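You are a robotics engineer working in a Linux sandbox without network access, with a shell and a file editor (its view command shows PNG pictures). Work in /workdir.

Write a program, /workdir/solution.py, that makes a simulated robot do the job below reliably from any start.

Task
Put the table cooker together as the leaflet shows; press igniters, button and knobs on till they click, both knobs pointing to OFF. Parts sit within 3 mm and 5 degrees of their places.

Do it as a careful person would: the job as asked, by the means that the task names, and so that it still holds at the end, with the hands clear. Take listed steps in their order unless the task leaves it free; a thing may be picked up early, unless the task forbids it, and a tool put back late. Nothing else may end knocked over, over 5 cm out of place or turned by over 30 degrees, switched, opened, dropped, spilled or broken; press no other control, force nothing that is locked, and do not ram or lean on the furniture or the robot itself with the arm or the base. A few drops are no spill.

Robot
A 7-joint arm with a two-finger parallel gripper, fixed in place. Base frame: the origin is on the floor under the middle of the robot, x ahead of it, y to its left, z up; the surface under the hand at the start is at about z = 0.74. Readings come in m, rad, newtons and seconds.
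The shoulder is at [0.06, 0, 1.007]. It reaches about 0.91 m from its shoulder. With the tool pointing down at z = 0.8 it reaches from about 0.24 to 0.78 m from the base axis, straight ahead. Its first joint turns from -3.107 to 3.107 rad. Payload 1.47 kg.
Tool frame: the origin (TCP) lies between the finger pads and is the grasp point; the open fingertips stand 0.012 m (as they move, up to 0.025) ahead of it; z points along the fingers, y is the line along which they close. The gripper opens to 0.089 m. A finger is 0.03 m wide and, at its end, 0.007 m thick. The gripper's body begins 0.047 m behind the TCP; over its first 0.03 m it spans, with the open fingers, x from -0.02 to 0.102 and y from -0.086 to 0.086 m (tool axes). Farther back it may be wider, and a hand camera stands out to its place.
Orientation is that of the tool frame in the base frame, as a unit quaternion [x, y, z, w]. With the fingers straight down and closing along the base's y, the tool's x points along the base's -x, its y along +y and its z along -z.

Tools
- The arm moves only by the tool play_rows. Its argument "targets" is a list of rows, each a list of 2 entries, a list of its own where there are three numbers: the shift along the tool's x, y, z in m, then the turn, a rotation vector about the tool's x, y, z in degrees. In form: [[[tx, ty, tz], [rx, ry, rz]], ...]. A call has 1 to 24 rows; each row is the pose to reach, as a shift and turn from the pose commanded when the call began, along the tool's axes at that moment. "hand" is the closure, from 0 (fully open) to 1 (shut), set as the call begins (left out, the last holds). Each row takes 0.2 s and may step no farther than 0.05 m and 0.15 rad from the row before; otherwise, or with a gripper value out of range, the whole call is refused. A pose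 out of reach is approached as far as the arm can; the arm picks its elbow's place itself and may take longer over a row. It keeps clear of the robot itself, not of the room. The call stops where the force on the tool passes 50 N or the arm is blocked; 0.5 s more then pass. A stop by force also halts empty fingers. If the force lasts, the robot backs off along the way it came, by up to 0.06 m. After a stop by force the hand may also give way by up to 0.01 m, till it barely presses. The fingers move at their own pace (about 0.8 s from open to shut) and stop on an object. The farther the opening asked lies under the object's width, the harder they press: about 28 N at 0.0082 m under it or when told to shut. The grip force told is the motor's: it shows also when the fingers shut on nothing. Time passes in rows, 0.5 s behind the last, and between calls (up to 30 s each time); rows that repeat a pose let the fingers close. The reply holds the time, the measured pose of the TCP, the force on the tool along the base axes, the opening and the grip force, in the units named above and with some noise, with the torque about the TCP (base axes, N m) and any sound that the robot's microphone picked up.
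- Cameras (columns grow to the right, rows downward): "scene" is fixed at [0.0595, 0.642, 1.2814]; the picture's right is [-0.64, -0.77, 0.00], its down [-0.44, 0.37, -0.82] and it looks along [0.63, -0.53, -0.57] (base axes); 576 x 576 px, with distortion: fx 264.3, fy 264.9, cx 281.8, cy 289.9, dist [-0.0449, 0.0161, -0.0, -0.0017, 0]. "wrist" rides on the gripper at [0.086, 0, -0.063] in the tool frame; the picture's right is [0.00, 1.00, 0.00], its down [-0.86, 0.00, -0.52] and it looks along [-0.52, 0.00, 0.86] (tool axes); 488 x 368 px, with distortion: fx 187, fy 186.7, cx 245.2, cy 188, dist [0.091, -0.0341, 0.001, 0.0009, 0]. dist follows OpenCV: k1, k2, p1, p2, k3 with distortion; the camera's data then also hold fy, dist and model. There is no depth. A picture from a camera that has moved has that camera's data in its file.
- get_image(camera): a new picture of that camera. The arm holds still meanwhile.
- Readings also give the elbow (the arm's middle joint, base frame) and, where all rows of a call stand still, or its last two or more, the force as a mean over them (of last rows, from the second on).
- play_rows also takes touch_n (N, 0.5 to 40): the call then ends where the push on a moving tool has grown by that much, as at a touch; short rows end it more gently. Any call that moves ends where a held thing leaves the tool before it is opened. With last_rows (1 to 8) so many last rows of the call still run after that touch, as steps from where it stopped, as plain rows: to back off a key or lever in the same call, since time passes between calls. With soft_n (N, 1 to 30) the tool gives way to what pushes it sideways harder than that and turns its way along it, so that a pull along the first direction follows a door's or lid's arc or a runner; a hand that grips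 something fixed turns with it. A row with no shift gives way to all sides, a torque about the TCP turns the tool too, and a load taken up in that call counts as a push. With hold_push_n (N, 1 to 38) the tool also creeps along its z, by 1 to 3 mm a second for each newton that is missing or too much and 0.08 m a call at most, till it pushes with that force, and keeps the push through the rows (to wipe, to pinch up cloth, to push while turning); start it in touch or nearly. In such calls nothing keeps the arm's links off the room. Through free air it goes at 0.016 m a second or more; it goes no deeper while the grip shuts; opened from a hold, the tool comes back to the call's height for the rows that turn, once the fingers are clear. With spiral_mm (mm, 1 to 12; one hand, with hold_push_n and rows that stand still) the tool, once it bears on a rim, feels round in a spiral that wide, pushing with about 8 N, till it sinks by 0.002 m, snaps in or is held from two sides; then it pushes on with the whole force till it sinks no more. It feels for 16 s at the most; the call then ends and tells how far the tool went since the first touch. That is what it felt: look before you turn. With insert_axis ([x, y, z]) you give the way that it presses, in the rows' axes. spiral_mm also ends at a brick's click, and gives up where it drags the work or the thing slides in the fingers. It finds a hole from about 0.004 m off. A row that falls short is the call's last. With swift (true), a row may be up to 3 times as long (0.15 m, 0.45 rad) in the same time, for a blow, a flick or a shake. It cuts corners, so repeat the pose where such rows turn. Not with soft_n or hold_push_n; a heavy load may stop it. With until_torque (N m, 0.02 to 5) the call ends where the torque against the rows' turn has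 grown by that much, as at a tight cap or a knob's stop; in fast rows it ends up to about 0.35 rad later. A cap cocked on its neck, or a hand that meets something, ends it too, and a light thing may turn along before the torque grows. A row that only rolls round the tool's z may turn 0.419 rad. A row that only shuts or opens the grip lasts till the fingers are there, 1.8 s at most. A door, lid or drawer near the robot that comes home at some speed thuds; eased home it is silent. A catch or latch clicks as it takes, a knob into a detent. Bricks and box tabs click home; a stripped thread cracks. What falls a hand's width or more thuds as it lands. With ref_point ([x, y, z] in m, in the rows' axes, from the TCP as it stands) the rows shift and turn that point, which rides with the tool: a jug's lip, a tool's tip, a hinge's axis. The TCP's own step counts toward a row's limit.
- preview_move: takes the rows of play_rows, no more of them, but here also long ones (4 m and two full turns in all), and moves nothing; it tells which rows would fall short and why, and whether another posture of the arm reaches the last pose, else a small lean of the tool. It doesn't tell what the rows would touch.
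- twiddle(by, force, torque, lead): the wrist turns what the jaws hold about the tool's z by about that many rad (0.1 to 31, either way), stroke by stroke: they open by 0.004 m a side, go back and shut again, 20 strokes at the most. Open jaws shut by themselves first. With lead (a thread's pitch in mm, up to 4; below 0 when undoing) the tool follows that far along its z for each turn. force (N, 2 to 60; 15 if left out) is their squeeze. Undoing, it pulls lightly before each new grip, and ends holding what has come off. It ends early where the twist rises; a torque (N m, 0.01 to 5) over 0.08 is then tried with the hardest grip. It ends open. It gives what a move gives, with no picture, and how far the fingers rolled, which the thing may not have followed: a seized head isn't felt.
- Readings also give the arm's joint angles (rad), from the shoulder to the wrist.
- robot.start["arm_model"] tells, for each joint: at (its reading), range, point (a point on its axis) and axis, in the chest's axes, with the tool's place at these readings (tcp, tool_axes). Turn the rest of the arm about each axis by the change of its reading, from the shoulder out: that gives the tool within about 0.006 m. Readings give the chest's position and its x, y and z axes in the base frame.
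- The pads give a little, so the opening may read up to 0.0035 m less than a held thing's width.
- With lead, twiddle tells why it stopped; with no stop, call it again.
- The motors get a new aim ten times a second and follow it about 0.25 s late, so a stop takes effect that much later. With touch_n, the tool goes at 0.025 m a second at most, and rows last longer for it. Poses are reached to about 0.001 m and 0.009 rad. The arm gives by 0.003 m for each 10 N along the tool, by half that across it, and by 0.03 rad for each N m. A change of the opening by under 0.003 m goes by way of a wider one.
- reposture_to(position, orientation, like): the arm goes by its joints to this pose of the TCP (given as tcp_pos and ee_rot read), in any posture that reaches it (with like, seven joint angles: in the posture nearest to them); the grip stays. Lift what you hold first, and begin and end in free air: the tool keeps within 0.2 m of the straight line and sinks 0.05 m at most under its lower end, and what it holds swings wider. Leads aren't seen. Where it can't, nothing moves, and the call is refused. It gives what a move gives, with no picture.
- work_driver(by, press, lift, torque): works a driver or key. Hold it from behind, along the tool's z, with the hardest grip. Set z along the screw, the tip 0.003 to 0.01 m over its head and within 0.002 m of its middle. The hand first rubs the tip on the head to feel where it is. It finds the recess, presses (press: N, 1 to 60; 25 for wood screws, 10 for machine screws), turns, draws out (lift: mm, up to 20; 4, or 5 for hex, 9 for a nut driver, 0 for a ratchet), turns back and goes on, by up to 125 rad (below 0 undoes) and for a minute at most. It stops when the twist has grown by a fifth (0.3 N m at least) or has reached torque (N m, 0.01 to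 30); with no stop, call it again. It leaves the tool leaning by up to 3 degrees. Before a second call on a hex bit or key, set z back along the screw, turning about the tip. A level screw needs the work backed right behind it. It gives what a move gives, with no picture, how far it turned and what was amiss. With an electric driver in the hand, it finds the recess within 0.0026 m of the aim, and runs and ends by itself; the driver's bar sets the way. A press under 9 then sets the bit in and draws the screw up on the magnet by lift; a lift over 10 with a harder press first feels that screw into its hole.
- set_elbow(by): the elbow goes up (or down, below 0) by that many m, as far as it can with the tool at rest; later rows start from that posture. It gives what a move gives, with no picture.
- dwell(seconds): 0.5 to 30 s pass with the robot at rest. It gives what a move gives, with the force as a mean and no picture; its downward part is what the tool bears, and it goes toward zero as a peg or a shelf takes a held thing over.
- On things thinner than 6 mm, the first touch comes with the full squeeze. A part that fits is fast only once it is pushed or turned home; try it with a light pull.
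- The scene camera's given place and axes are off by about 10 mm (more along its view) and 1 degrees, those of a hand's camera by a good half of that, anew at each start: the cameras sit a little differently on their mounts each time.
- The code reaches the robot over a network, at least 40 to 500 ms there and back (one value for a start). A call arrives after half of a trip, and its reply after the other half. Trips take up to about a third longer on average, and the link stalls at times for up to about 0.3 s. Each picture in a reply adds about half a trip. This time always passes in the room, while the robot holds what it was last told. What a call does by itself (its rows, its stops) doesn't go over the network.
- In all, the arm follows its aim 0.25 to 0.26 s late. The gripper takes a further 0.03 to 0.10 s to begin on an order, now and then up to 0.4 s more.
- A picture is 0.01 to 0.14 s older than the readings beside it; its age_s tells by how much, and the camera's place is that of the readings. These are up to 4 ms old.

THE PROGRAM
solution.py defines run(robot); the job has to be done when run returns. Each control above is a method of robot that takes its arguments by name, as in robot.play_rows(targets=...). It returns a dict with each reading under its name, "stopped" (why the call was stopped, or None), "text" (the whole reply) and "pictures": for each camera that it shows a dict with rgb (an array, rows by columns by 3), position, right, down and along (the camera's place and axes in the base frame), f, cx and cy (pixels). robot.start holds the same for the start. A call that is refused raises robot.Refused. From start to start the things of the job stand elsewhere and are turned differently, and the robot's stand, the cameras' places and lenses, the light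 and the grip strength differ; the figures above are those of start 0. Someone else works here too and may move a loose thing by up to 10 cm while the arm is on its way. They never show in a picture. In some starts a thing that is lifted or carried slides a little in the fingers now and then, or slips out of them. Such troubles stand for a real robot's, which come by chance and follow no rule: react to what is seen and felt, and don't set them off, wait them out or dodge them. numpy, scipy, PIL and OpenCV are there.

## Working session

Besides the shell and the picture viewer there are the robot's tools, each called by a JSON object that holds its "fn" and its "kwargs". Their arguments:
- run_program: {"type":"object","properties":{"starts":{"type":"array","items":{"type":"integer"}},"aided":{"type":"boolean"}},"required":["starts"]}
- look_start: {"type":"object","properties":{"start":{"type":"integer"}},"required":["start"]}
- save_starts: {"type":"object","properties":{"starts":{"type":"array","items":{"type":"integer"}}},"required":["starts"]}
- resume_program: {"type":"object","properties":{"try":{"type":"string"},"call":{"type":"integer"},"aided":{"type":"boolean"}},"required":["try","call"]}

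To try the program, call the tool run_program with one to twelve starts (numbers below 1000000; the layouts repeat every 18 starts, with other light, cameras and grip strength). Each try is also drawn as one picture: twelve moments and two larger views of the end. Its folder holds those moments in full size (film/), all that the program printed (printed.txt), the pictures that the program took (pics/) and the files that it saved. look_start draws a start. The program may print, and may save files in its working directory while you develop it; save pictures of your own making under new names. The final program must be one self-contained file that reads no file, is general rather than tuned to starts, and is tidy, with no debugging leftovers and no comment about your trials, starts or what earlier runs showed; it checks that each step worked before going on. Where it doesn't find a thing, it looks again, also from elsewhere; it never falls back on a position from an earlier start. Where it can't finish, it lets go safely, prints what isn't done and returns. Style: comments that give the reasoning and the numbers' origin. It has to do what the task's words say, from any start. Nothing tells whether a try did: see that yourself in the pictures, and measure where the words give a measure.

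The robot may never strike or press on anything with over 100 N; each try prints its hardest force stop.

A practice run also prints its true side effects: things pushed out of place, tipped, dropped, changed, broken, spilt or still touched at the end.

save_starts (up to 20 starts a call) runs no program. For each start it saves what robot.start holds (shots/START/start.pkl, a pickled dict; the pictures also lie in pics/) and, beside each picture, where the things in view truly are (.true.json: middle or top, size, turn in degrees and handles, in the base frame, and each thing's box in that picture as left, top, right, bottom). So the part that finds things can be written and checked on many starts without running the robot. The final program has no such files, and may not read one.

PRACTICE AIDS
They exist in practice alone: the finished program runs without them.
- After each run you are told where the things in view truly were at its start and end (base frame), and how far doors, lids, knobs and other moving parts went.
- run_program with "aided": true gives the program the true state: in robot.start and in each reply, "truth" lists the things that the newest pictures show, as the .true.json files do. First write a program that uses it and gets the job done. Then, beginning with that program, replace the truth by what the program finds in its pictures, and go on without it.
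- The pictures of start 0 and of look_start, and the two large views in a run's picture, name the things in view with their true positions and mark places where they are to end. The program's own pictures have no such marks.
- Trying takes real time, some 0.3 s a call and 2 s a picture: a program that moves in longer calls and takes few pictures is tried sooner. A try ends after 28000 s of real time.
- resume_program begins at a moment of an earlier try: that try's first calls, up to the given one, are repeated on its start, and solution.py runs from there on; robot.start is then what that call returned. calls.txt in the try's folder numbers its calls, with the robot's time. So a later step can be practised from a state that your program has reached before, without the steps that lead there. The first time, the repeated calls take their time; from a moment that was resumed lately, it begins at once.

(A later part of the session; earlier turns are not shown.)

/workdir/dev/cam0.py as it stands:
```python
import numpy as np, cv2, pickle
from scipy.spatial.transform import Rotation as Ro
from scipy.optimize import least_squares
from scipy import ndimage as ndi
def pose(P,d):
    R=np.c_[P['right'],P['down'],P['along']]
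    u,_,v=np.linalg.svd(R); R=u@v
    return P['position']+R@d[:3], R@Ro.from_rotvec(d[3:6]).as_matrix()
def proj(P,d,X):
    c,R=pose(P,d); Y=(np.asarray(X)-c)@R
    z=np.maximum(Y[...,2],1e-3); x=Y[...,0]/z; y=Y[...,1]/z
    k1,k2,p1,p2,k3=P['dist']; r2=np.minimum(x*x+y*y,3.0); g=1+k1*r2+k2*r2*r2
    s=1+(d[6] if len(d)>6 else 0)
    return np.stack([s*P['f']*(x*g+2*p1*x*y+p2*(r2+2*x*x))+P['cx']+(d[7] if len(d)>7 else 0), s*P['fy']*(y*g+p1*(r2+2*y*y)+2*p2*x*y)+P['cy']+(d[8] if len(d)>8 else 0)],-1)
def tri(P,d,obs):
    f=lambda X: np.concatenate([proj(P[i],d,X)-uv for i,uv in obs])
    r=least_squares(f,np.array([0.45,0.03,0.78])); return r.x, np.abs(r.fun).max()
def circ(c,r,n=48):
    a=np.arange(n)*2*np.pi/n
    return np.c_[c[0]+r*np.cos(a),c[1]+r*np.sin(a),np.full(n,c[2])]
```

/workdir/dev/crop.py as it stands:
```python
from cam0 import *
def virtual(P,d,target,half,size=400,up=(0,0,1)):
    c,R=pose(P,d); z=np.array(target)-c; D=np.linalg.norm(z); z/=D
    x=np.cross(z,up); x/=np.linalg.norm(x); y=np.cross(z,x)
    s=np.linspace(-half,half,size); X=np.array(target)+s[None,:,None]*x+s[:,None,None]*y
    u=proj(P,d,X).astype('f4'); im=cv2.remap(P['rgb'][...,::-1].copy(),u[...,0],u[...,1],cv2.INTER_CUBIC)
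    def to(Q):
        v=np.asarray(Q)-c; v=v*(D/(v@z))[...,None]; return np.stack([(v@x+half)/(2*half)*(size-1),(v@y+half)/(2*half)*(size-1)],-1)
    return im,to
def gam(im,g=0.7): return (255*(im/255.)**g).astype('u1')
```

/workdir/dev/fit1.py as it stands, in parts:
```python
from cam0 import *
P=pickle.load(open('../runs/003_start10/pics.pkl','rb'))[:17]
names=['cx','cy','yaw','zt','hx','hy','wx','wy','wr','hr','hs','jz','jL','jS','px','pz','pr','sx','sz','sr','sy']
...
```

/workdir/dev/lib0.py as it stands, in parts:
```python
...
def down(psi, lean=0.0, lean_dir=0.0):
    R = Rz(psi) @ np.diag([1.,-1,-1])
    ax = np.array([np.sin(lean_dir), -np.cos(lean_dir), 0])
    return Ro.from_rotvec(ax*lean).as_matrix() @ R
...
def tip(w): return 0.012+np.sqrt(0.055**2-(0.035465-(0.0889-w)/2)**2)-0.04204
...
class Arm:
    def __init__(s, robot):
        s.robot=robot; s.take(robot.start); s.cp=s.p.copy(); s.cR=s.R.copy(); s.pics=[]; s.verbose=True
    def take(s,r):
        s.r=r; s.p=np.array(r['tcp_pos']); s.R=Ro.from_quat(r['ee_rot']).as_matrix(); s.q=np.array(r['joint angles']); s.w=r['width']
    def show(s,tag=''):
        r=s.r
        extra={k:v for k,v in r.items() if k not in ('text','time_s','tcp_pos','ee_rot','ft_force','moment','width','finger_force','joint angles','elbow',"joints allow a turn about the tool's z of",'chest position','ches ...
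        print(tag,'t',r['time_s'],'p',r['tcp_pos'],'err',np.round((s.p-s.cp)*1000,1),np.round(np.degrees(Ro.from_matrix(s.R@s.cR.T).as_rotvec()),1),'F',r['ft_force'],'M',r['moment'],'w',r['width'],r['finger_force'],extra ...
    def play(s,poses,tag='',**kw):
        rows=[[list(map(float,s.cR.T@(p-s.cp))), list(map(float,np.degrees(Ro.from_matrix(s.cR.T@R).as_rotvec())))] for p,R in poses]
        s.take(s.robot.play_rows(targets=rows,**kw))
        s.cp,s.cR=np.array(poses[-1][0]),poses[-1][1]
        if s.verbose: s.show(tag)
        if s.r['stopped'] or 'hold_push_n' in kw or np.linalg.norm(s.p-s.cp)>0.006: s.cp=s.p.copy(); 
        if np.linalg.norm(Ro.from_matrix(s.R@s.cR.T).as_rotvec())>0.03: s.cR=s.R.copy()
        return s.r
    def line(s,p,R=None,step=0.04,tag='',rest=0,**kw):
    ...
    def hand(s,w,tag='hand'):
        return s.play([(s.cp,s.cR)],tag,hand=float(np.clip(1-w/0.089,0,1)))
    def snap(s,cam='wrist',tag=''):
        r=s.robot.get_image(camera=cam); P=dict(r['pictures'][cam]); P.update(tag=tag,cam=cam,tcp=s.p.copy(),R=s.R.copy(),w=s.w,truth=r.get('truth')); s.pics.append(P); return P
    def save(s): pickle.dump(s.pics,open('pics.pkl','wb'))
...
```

View /workdir/view/a.png

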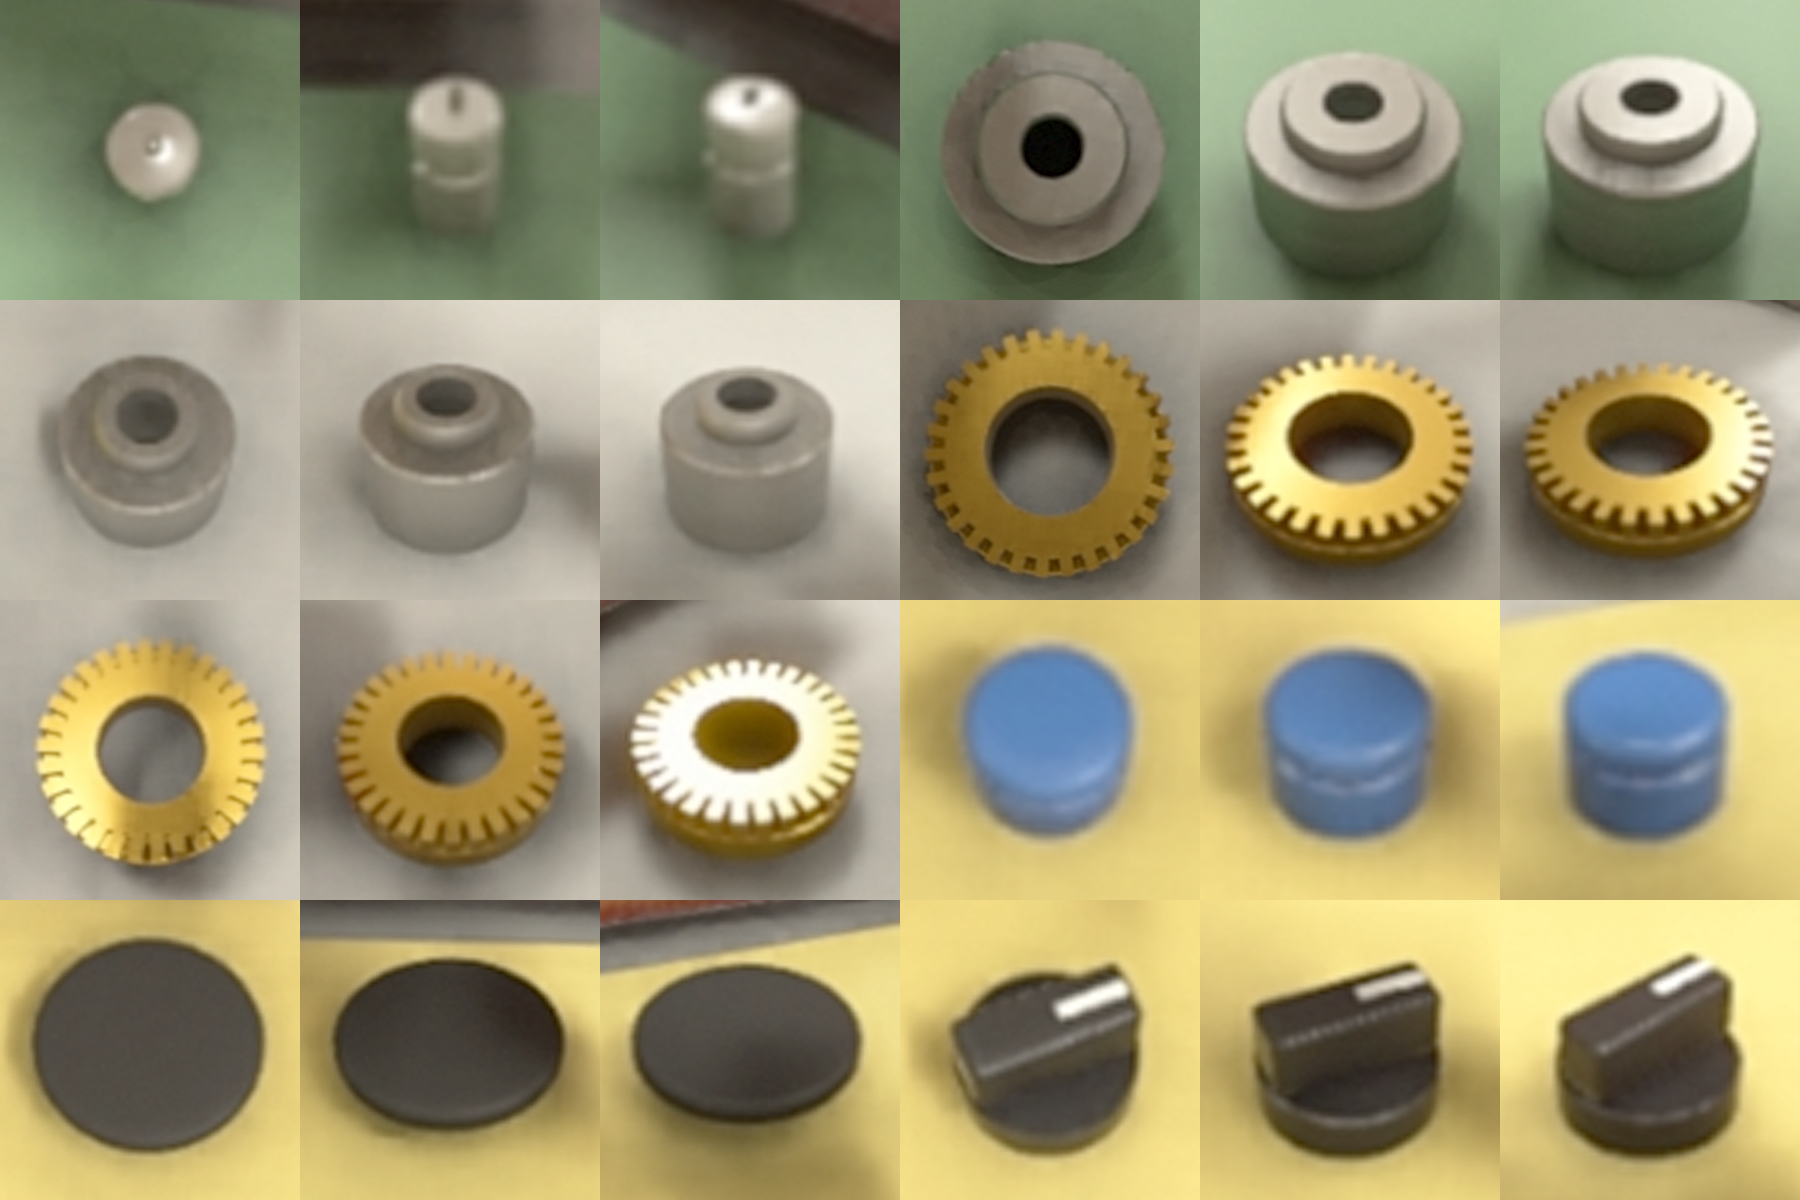

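View /workdir/view/b.png

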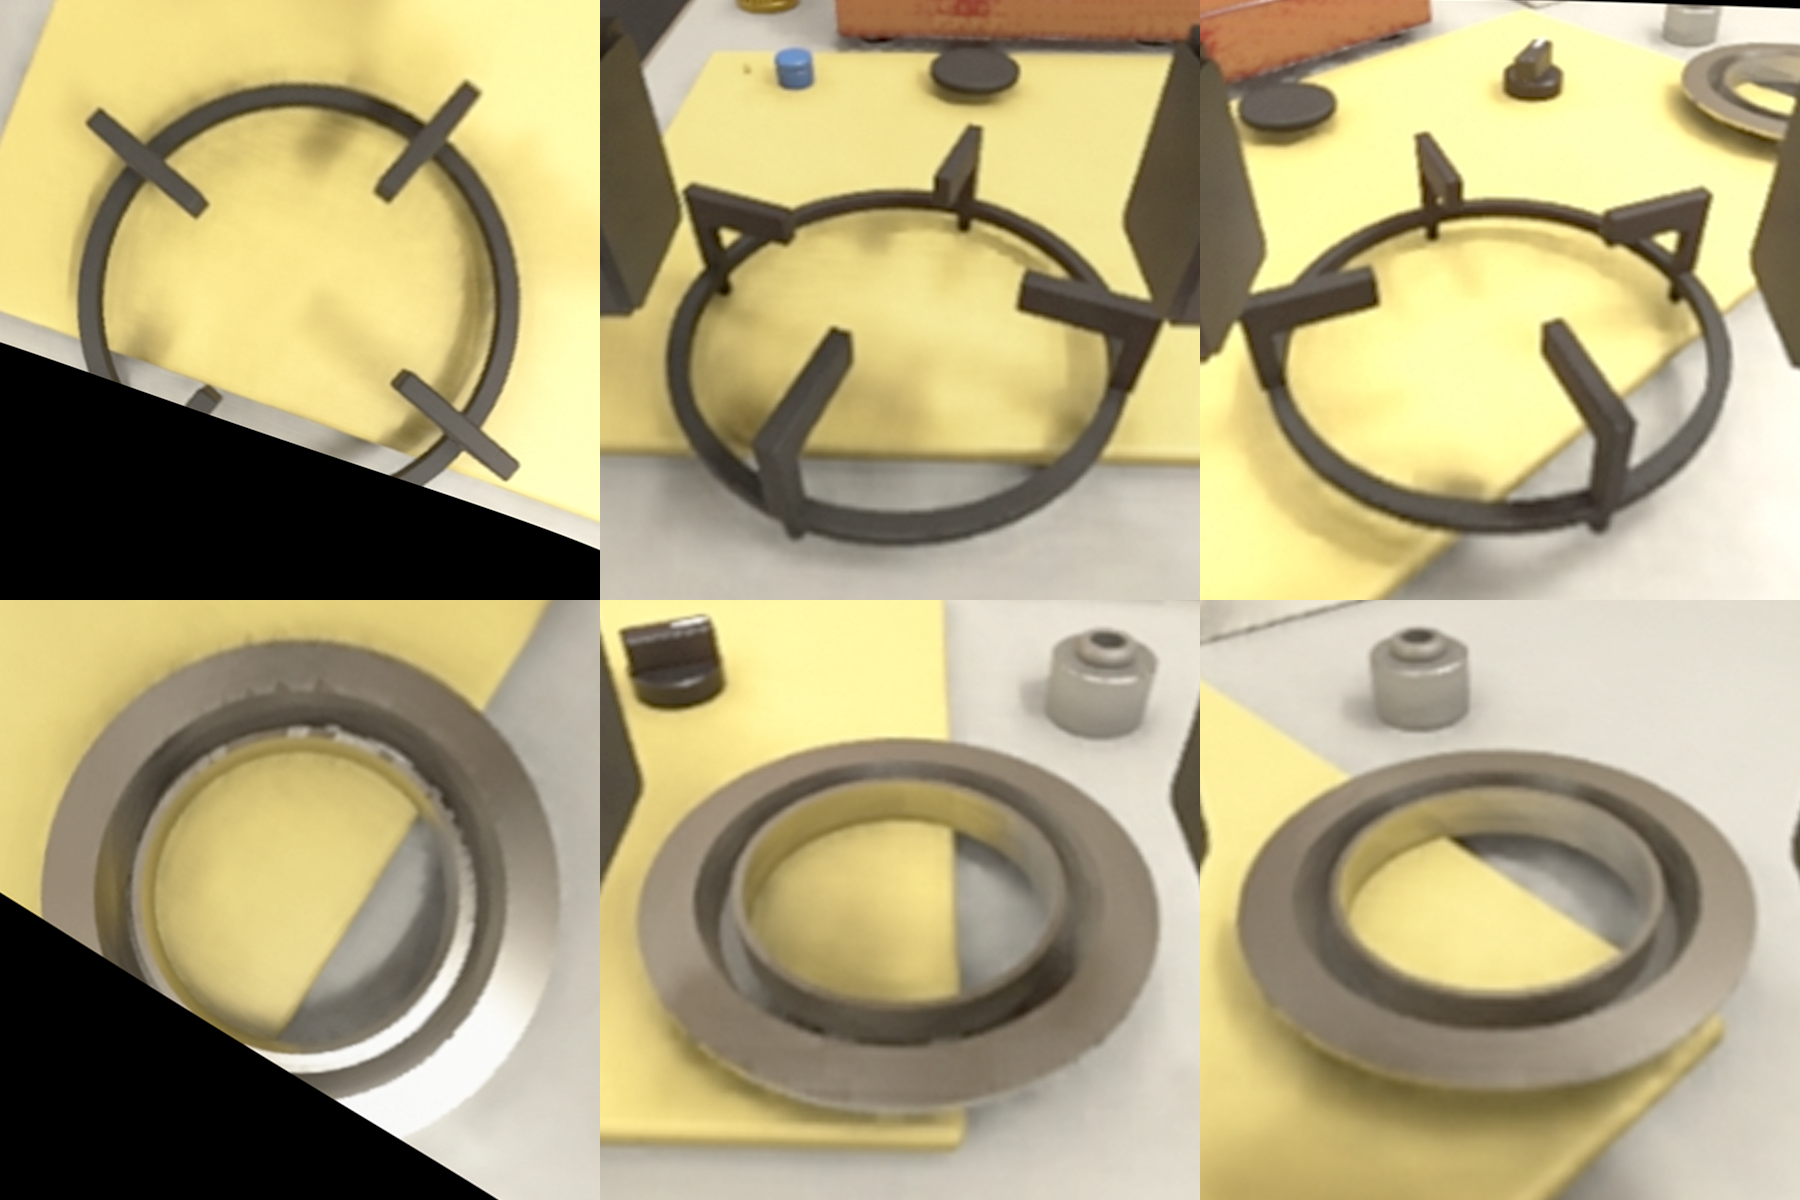

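```bash
cd /workdir/dev; cat > fit2.py <<'EOF'
from crop import *
import sys
P=pickle.load(open('../runs/003_start10/pics.pkl','rb')); d=np.load('d10_6.npy')
def inside(prims,X):
    m=np.zeros(X.shape[:-1],bool); r=np.hypot(X[...,0],X[...,1]); e=0.15
    for p in prims:
        if p[0]=='t': m|=(r>p[1]+e*(p[1]>0)-1e-9)&(r<p[2]-e)&(X[...,2]>p[3]+e)&(X[...,2]<p[4]-e)
        else:
            c,s=np.cos(p[6]),np.sin(p[6]); x=c*X[...,0]+s*X[...,1]; y=-s*X[...,0]+c*X[...,1]
            m|=(x>p[1]+e)&(x<p[2]-e)&(np.abs(y)<p[3]-e)&(X[...,2]>p[4]+e)&(X[...,2]<p[5]-e)
    return m
def edges(prims,circles,eye):
    X=[];T=[]
    for r,z in circles:
        n=48; a=np.arange(n)*2*np.pi/n; X.append(np.c_[r*np.cos(a),r*np.sin(a),0*a+z]); T.append(np.c_[-np.sin(a),np.cos(a),0*a])
    for p in prims:
        if p[0]=='t':
            b=np.arctan2(eye[1],eye[0]); h=np.arccos(min(1,p[2]/np.hypot(*eye[:2])))
            for s in(-1,1):
                z=np.linspace(p[3],p[4],7)[1:-1]; X.append(np.c_[0*z+p[2]*np.cos(b+s*h),0*z+p[2]*np.sin(b+s*h),z]); T.append(np.tile([0,0,1.],(5,1)))
        else:
            R=Ro.from_rotvec([0,0,p[6]]).as_matrix(); lo=np.array([p[1],-p[3],p[4]]); hi=np.array([p[2],p[3],p[5]])
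            for ax in range(3):
                for i in(0,1):
                    for j in(0,1):
                        Q=np.zeros((6,3)); Q[:,ax]=np.linspace(lo[ax],hi[ax],8)[1:-1]; Q[:,(ax+1)%3]=(lo,hi)[i][(ax+1)%3]; Q[:,(ax+2)%3]=(lo,hi)[j][(ax+2)%3]
                        if ax<2 and Q[0,2]==lo[2] and p[7]: continue
                        X.append(Q@R.T); T.append(np.tile(R[:,ax],(6,1)))
    return np.vstack(X),np.vstack(T)
def T_(a,b,c,e): return ('t',a,b,c,e)
M={
'ign':((0.357,0.242,0.748,0),18,dict(r=5,h=17),lambda g:([T_(0,g['r'],0,g['h'])],[(g['r'],0),(g['r'],g['h'])])),
'lbb':((0.447,0.42,0.748,0),30,dict(r=21,h=22,n=13,H=27,b=5.5),lambda g:([T_(0,g['r'],0,g['h']),T_(g['b'],g['n'],g['h'],g['H'])],[(g['r'],0),(g['r'],g['h']),(g['n'],g['h']),(g['n'],g['H']),(g['b'],g['H'])])),
'sbb':((0.671,-0.247,0.74,0),30,dict(r=17,h=22,n=9.5,H=27,b=5.5),lambda g:([T_(0,g['r'],0,g['h']),T_(g['b'],g['n'],g['h'],g['H'])],[(g['r'],0),(g['r'],g['h']),(g['n'],g['h']),(g['n'],g['H']),(g['b'],g['H'])])),
'lfcr':((0.679,0.363,0.74,0),35,dict(r=28,h=12,b=13.7,r0=28),lambda g:([T_(g['b'],g['r'],0,g['h'])],[(g['r0'],0),(g['r'],g['h']),(g['b'],g['h']),(g['b'],0)])),
'sfcr':((0.284,-0.053,0.74,0),30,dict(r=22,h=12,b=10,r0=22),lambda g:([T_(g['b'],g['r'],0,g['h'])],[(g['r0'],0),(g['r'],g['h']),(g['b'],g['h']),(g['b'],0)])),
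'sb':((0.325,-0.193,0.748,0),18,dict(r=10,h=15),lambda g:([T_(0,g['r'],0,g['h'])],[(g['r'],0),(g['r'],g['h'])])),
'sfc':((0.417,-0.196,0.748,0),30,dict(r=23,h=8,H=12),lambda g:([T_(0,g['r'],g['h'],g['H'])],[(g['r'],g['h']),(g['r'],g['H'])])),
'lfc':((0.287,0.14,0.74,0),36,dict(r=29,h=8,H=12),lambda g:([T_(0,g['r'],g['h'],g['H'])],[(g['r'],g['h']),(g['r'],g['H'])])),
'gk':((0.528,-0.248,0.748,np.radians(24)),25,dict(r=16,h=9,l=15,w=5,H=22),lambda g:([T_(0,g['r'],0,g['h']),('b',-g['l'],g['l'],g['w'],g['h'],g['H'],0,1)],[(g['r'],0),(g['r'],g['h'])])),
'dr':((0.606,-0.354,0.748,0),70,dict(a=35,b=37,h=13,c=45,r=56.5,H=13,f=11),lambda g:([T_(g['a'],g['b'],0,g['h']),T_(g['b'],g['c'],0,2),T_(g['c'],g['c']+1.5,0,g['H']),T_(g['c'],g['r'],g['f'],g['H'])],[(g['a'],0),(g['a'],g['h']),(g['b'],g['h']),(g['c'],g['H']),(g['r'],g['H']),(g['r'],g['f'])])),
'ps':((0.383,-0.375,0.748,np.radians(-21)),85,dict(a=60,b=67,z0=8,z1=13,i=29,o=67,w=2.5,p=33,H=42,q=60),lambda g:([T_(g['a'],g['b'],g['z0'],g['z1'])]+[('b',g['i'],g['o'],g['w'],g['p'],g['H'],k*np.pi/2,0) for k in range(4)]+[('b',g['q'],g['o'],g['w'],g['z1'],g['H'],k*np.pi/2,1) for k in range(4)],[(g['a'],g['z0']),(g['a'],g['z1']),(g['b'],g['z0']),(g['b'],g['z1'])])),
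}
out={}
for k,(x0,half,g,mk) in M.items():
    V=[p for p in P if p['tag']==k]; keys=list(g); v=np.r_[x0[0]*1000,x0[1]*1000,x0[3],[g[a] for a in keys]]
    F=[cv2.GaussianBlur(np.sqrt(p['rgb'].astype('f4')+4)*16,(0,0),0.5) for p in V]
    def world(v,p):
        pr,ci=mk(dict(zip(keys,v[3:]))); R=Ro.from_rotvec([0,0,v[2]]).as_matrix(); o=np.array([v[0],v[1],x0[2]*1000])
        eye=(pose(p,d)[0]*1000-o)@R; X,T=edges(pr,ci,eye); return (X@R.T+o)/1000,T@R.T,X,eye,pr
    for rng in(3,3,2,2,1.5,1.2,1.2):
        obs=[]
        for p,f in zip(V,F):
            X,T,L,eye,pr=world(v,p); u=proj(p,d,X); t=proj(p,d,X+T*1e-4)-u; n=np.c_[t[:,1],-t[:,0]]; n/=np.linalg.norm(n,axis=1)[:,None]+1e-12
            ray=eye-L; ray/=np.linalg.norm(ray,axis=1)[:,None]
            vis=~inside(pr,L[:,None]+ray[:,None]*np.arange(0.5,130,0.5)[None,:,None]).any(1)
            s=np.arange(-rng-0.5,rng+0.51,0.25); S=u[:,None]+n[:,None]*s[None,:,None]
            prof=np.stack([ndi.map_coordinates(f[...,c],[S[...,1],S[...,0]],order=3,mode='nearest') for c in range(3)],-1)
            gr=np.linalg.norm(prof[:,:-2]-prof[:,2:],axis=2); j=np.clip(gr.argmax(1),1,gr.shape[1]-2); ii=np.arange(len(j))
            a,b,cc=gr[ii,j-1],gr[ii,j],gr[ii,j+1]; off=s[1:-1][j]+0.25*np.clip(0.5*(a-cc)/np.minimum(a-2*b+cc,-1e-6),-1,1)
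            ok=vis&(b>3)&(b>=a)&(b>=cc)&(u[:,1]>5)
            obs.append((ok,u+n*off[:,None],n,vis))
        v0=v.copy()
        res=lambda v: np.concatenate([((proj(p,d,world(v,p)[0][ok])-q[ok])*n[ok]).sum(1) for p,(ok,q,n,_) in zip(V,obs)]+[(v-v0)*0.3])
        r=least_squares(res,v,loss='cauchy',f_scale=rng/4); v=r.x
    print(k,np.round(v[:2]-np.array(x0[:2])*1000,1),round(np.degrees(v[2]),1),dict(zip(keys,np.round(v[3:],1).tolist())),round(np.median(np.abs(r.fun)),2))
    row=[]
    for p,o in zip(V,obs):
        sz=600 if half>60 else 300
        im,to=virtual(p,d,[x0[0],x0[1],x0[2]+0.01],half/1000,sz); im=gam(im)
        for q in to(world(v,p)[0][o[3]]): cv2.circle(im,(int(q[0]+.5),int(q[1]+.5)),1,(0,0,255),-1)
        row.append(im)
    out[k]=np.hstack(row)
cv2.imwrite('../view/a.png',np.vstack([np.hstack([out['ign'],out['gk']]),np.hstack([out['lbb'],out['lfcr']]),out['dr'],out['ps']]))
EOF
python3 fit2.py
```

```text
ign [-0.5  0.6] -56.1 {'r': 5.2, 'h': 17.7} 0.22
lbb [-0.7  1.1] -21.8 {'r': 20.8, 'h': 22.0, 'n': 13.8, 'H': 27.5, 'b': 5.4} 0.22
sbb [-0.6  0.3] -1.6 {'r': 17.0, 'h': 20.9, 'n': 9.8, 'H': 26.7, 'b': 5.8} 0.15
lfcr [-0.1  0.5] -0.4 {'r': 27.9, 'h': 11.6, 'b': 14.4, 'r0': 27.0} 0.23
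sfcr [-0.1  0.7] -0.4 {'r': 21.9, 'h': 11.2, 'b': 10.5, 'r0': 21.9} 0.24
sb [-0.3  1.2] -40.3 {'r': 9.8, 'h': 13.3} 0.16
sfc [-0.3  0.9] -0.1 {'r': 22.8, 'h': 7.3, 'H': 10.1} 0.12
lfc [-0.2  0.3] -4.2 {'r': 28.8, 'h': 7.2, 'H': 10.2} 0.15
gk [-0.4  0.9] 25.2 {'r': 15.6, 'h': 8.1, 'l': 14.5, 'w': 5.4, 'H': 20.4} 0.25
dr [-0.3  0.9] 1.1 {'a': 35.4, 'b': 37.6, 'h': 12.8, 'c': 45.9, 'r': 57.8, 'H': 12.5, 'f': 10.4} 0.2
ps [-0.4  0.8] -21.1 {'a': 60.5, 'b': 66.1, 'z0': 8.5, 'z1': 13.0, 'i': 31.0, 'o': 67.1, 'w': 2.7, 'p': 31.6, 'H': 41.0, 'q': 61.3} 0.22
```

View /workdir/view/a.png

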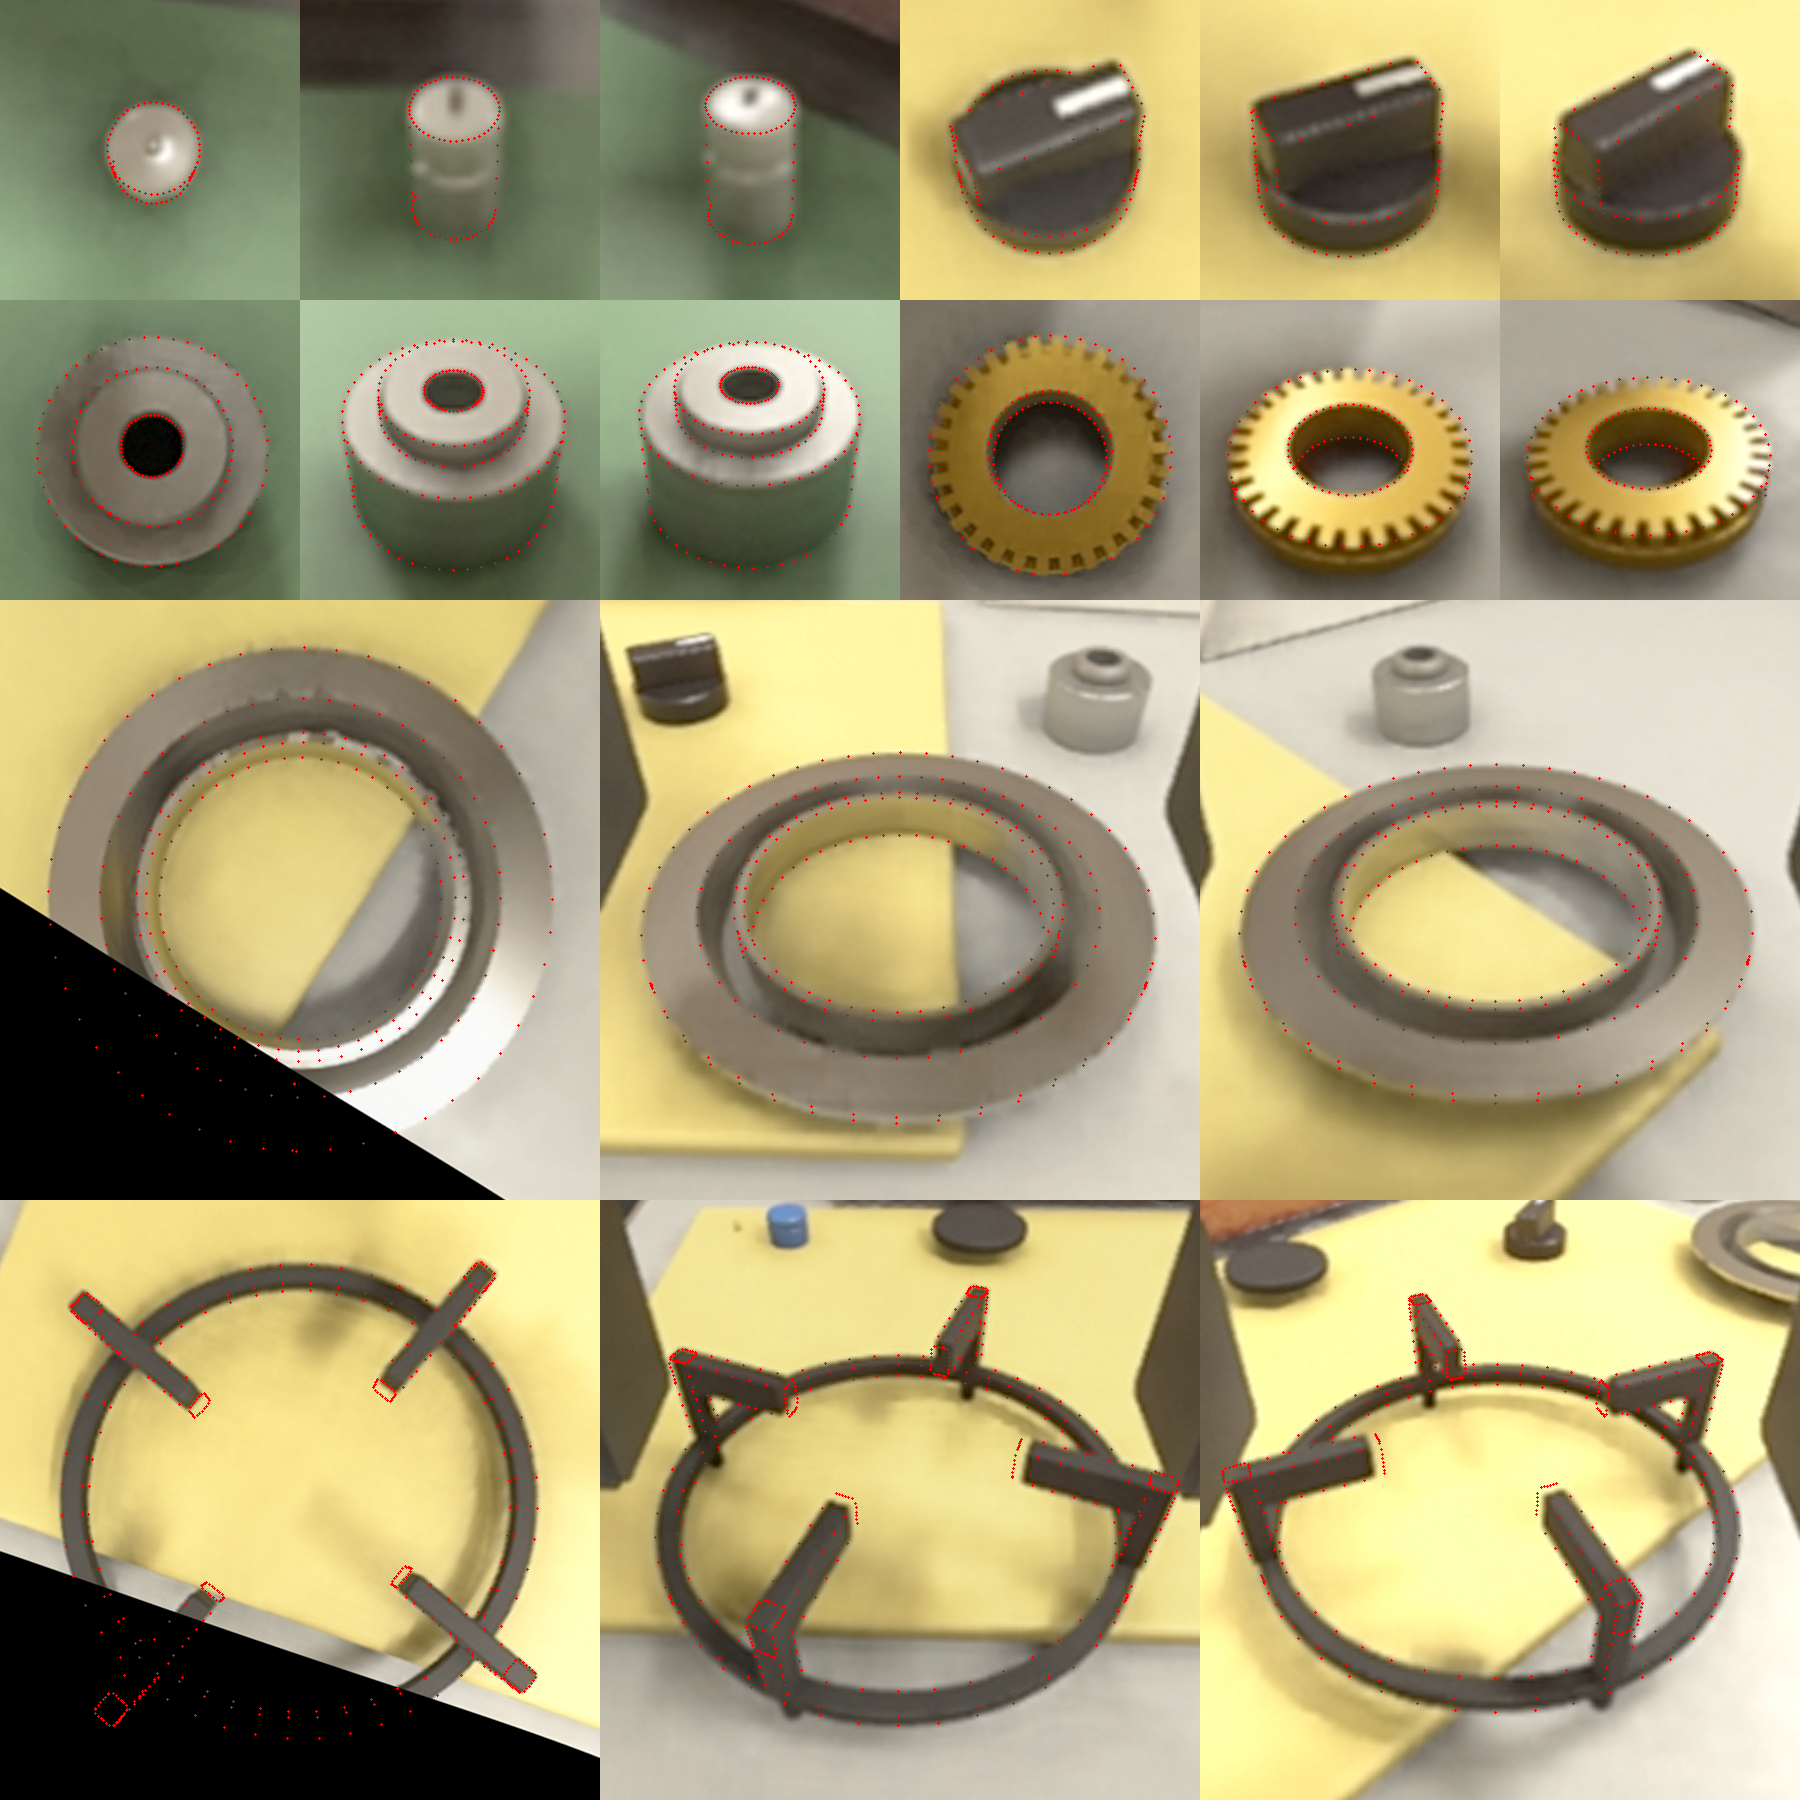

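```bash
cd /workdir/dev; cat > v1.py <<'EOF'
from crop import *
P=pickle.load(open('../runs/003_start10/pics.pkl','rb')); d=np.load('d10_6.npy')
C=np.array([0.4474,0.03478,0])
def tile(i,x,y,z0,z1,r,half=0.014):
    t=C+[x,y,(z0+z1)/2]; im,to=virtual(P[i],d,t,half,250); im=gam(im,0.6)
    for z in(z0,z1):
        for q in to(circ(C+[x,y,z],r,16)): cv2.circle(im,(int(q[0]+.5),int(q[1]+.5)),1,(255,255,0),-1)
    return im
rows=[[tile(i,0.022-0.029,0.085,0.783,0.792,0.0015) for i in(1,8,9,10,11,12,13)],[tile(i,0.022-0.029,-0.085,0.783,0.792,0.0015) for i in(3,4,5,6,7,13,10)],
[tile(i,-0.083,0.085,0.80,0.809,0.003) for i in(0,1,8,9,11,12,15)],[tile(i,-0.083,0,0.80,0.808,0.003) for i in(0,1,3,4,12,13,14)],[tile(i,0.022,0.085,0.783,0.803,0.0095,0.02) for i in(1,8,9,10,11,12,6)]]
cv2.imwrite('../view/a.png',np.vstack([np.hstack(r) for r in rows]))
EOF
python3 v1.py
```

```text
(no output)
```

View /workdir/view/a.png

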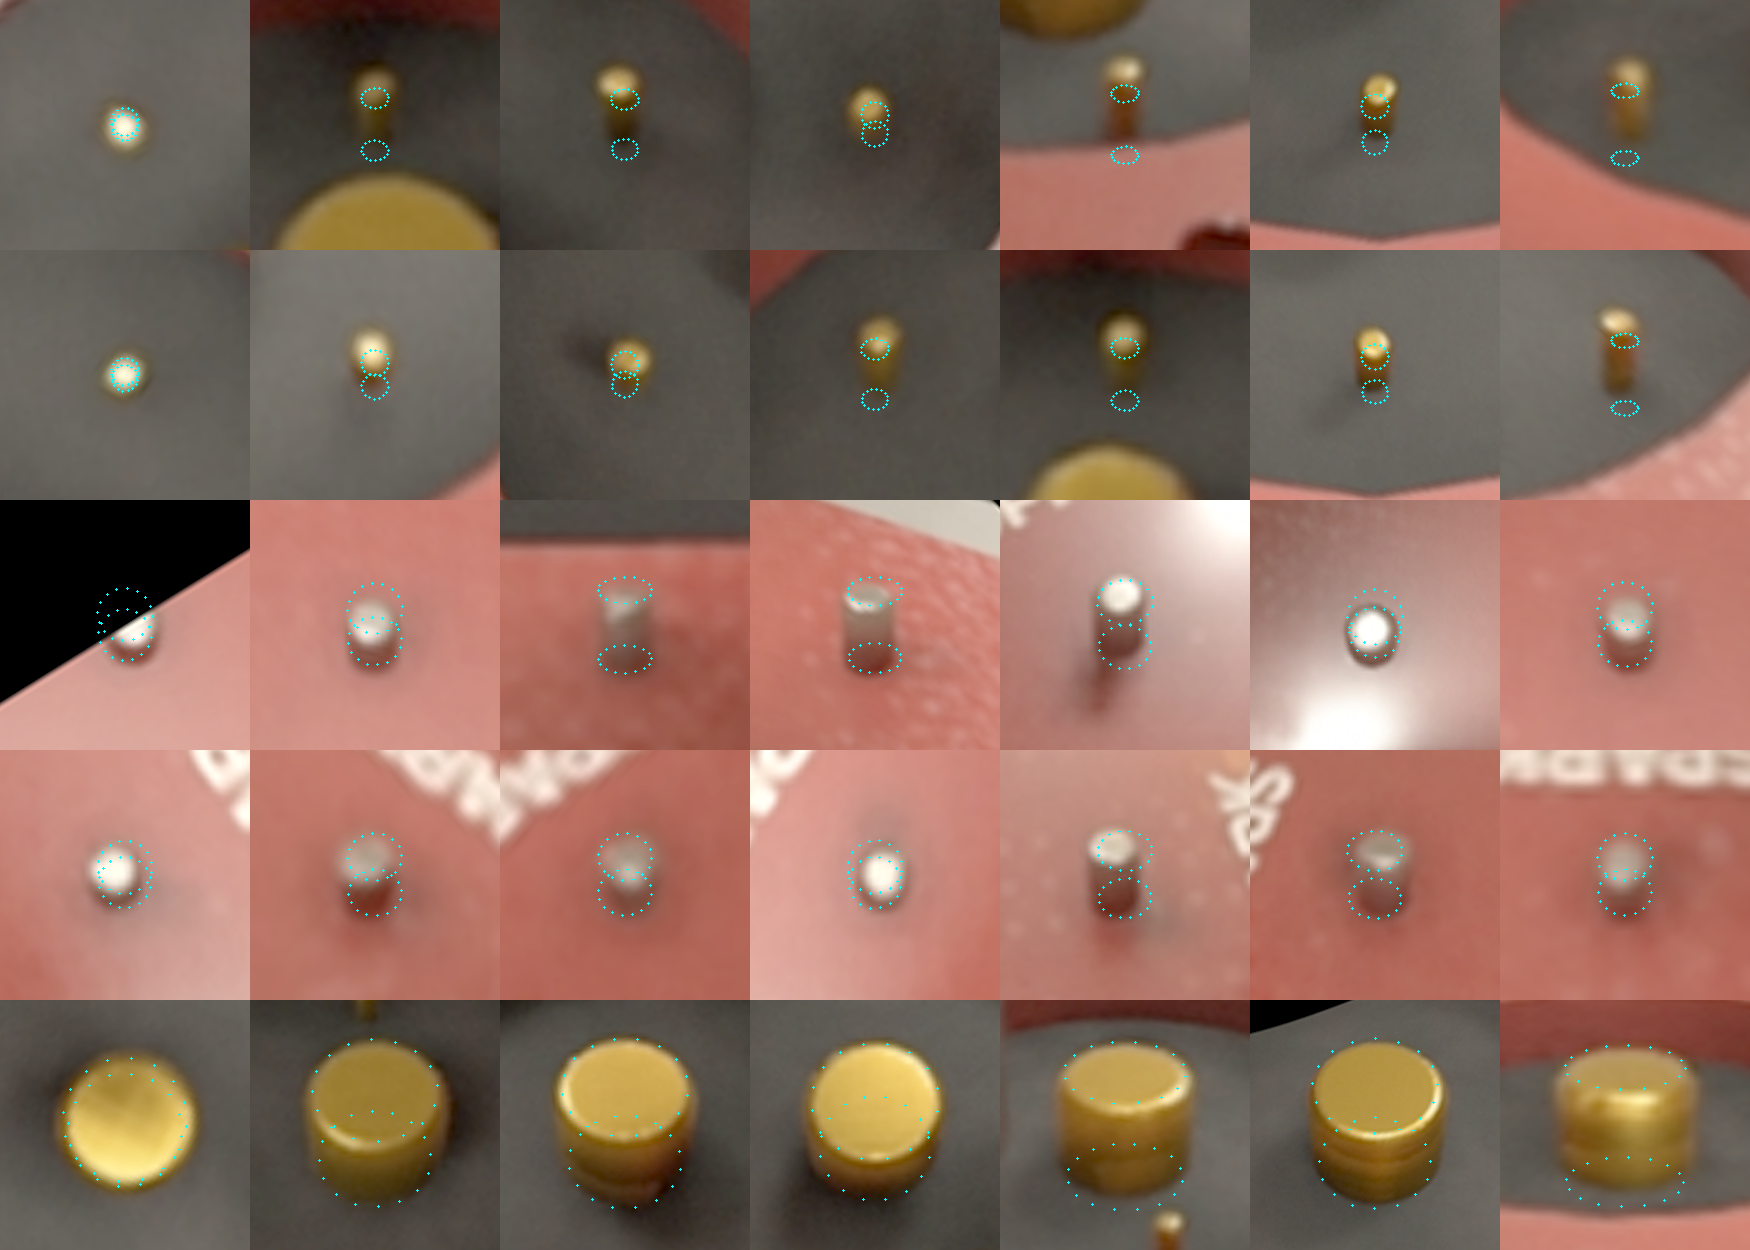

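```bash
cd /workdir/dev; python3 - <<'EOF'
s=open('lib0.py').read()
s=s.replace("""        if s.r['stopped'] or 'hold_push_n' in kw or np.linalg.norm(s.p-s.cp)>0.006: s.cp=s.p.copy(); 
        if np.linalg.norm(Ro.from_matrix(s.R@s.cR.T).as_rotvec())>0.03: s.cR=s.R.copy()
""","""        s.cp=s.p.copy(); s.cR=s.R.copy()
""")
s=s.replace("'pictures','truth')","'pictures','truth','stops so far')")
s+='''
    def settle(s,p,R,n=3,tol=0.0004):
        for i in range(n):
            if np.linalg.norm(s.p-p)<tol and np.linalg.norm(Ro.from_matrix(s.R@R.T).as_rotvec())<0.005: break
            s.play([(np.array(p),R)],' settle')
'''
open('lib0.py','w').write(s)
EOF
cat > e2.py <<'EOF'
OFF=np.array([-0.0004,0.0008,0])
C=np.array([0.4474,0.03478,0])
def pick(a,xy,ztip,psi,w,tag,open_by=0.016):
    R=down(psi); p=np.array([xy[0],xy[1],ztip+tip(w)])
    a.verbose=False
    a.line([a.cp[0],a.cp[1],0.89]); a.line([p[0],p[1],0.89],R,hand=float(np.clip(1-(w+open_by)/0.089,0,1)))
    a.verbose=True
    a.line(p+[0,0,0.03],R,tag=tag+' hover'); a.settle(p+[0,0,0.03],R); a.snap(tag=tag+' hover')
    a.line(p,R,tag=' down',touch_n=8); a.settle(p,R)
    a.hand(0,' grip'); a.snap(tag=tag+' grip')
    a.line([p[0],p[1],0.89],R,tag=' lift',rest=3)
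def put(a,xy,ztip,psi,w,tag,above,push,spiral=3,open_by=0.008):
    R=down(psi); p=np.array([xy[0],xy[1],ztip+tip(w)])
    a.verbose=False; a.line([p[0],p[1],0.89],R); a.verbose=True
    print('   seat z',round(p[2],4))
    a.line(p+[0,0,above],R,tag=' over'); a.settle(p+[0,0,above],R); a.snap(tag=tag+' over')
    a.line(p-[0,0,0.003],R,step=0.002,tag=' touch',touch_n=4)
    if push:
        a.play([(a.cp,a.cR)]*4,' spiral',hold_push_n=push,spiral_mm=spiral)
    a.snap(tag=tag+' in')
    a.hand(a.w+0.003+open_by,' open')
    a.line([a.cp[0],a.cp[1],0.87],tag=' up'); a.snap(tag=tag+' done')
def run(robot):
    a=Arm(robot); D=np.radians
    try:
        pick(a,np.array([0.357,0.242])+OFF[:2],0.748+0.007,D(90),0.010,'ign')
        put(a,C[:2]+[-0.0065,0.085],0.788+0.007,D(90),0.010,'ign',0.011,20)
        # ring, pinched across its section
        c=np.array([0.606,-0.354])+OFF[:2]; u=np.array([0,1.])
        pick(a,c+u*0.0467,0.748+0.006,D(0),0.0224,'ring')
        put(a,C[:2]+[0.022,0.085]+u*0.0467,0.801,D(0),0.0224,'ring',0.012,0)
        pick(a,np.array([0.447,0.42])+OFF[:2],0.748+0.012,D(0),0.042,'lbb')
        put(a,C[:2]+[0.022,0.085],0.788+0.012,D(0),0.042,'lbb',0.018,10)
        pick(a,np.array([0.679,0.363])+OFF[:2],0.74+0.003,D(30),0.056,'lfcr')
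        put(a,C[:2]+[0.022,0.085],0.810+0.003,D(0),0.056,'lfcr',0.010,10)
        pick(a,np.array([0.287,0.14])+OFF[:2],0.74+0.004,D(90),0.058,'lfc')
        put(a,C[:2]+[0.022,0.085],0.815+0.004,D(0),0.058,'lfc',0.012,10)
        c=np.array([0.383,-0.375])+OFF[:2]; u=np.array([np.cos(D(-21)),np.sin(D(-21))])
        pick(a,c-u*0.05,0.748+0.028,D(-21),0.0055,'ps')
        put(a,C[:2]+[0.022-0.05,0.085],0.7915+0.028,D(0),0.0055,'ps',0.014,10)
        pick(a,np.array([0.528,-0.248])+OFF[:2],0.748+0.011,D(25),0.011,'gk')
        put(a,C[:2]+[-0.082,-0.085],0.80+0.011,D(0),0.011,'gk',0.012,25)
        pick(a,np.array([0.325,-0.193])+OFF[:2],0.748+0.004,D(-90),0.020,'sb')
        put(a,C[:2]+[-0.082,0],0.80+0.004,D(-90),0.020,'sb',0.012,25)
        a.line([0.40,0.03,0.95],down(0)); a.snap(tag='end')
    finally: a.save()
EOF
cat lib0.py e2.py > ../solution.py
```

```text
(no output)
```

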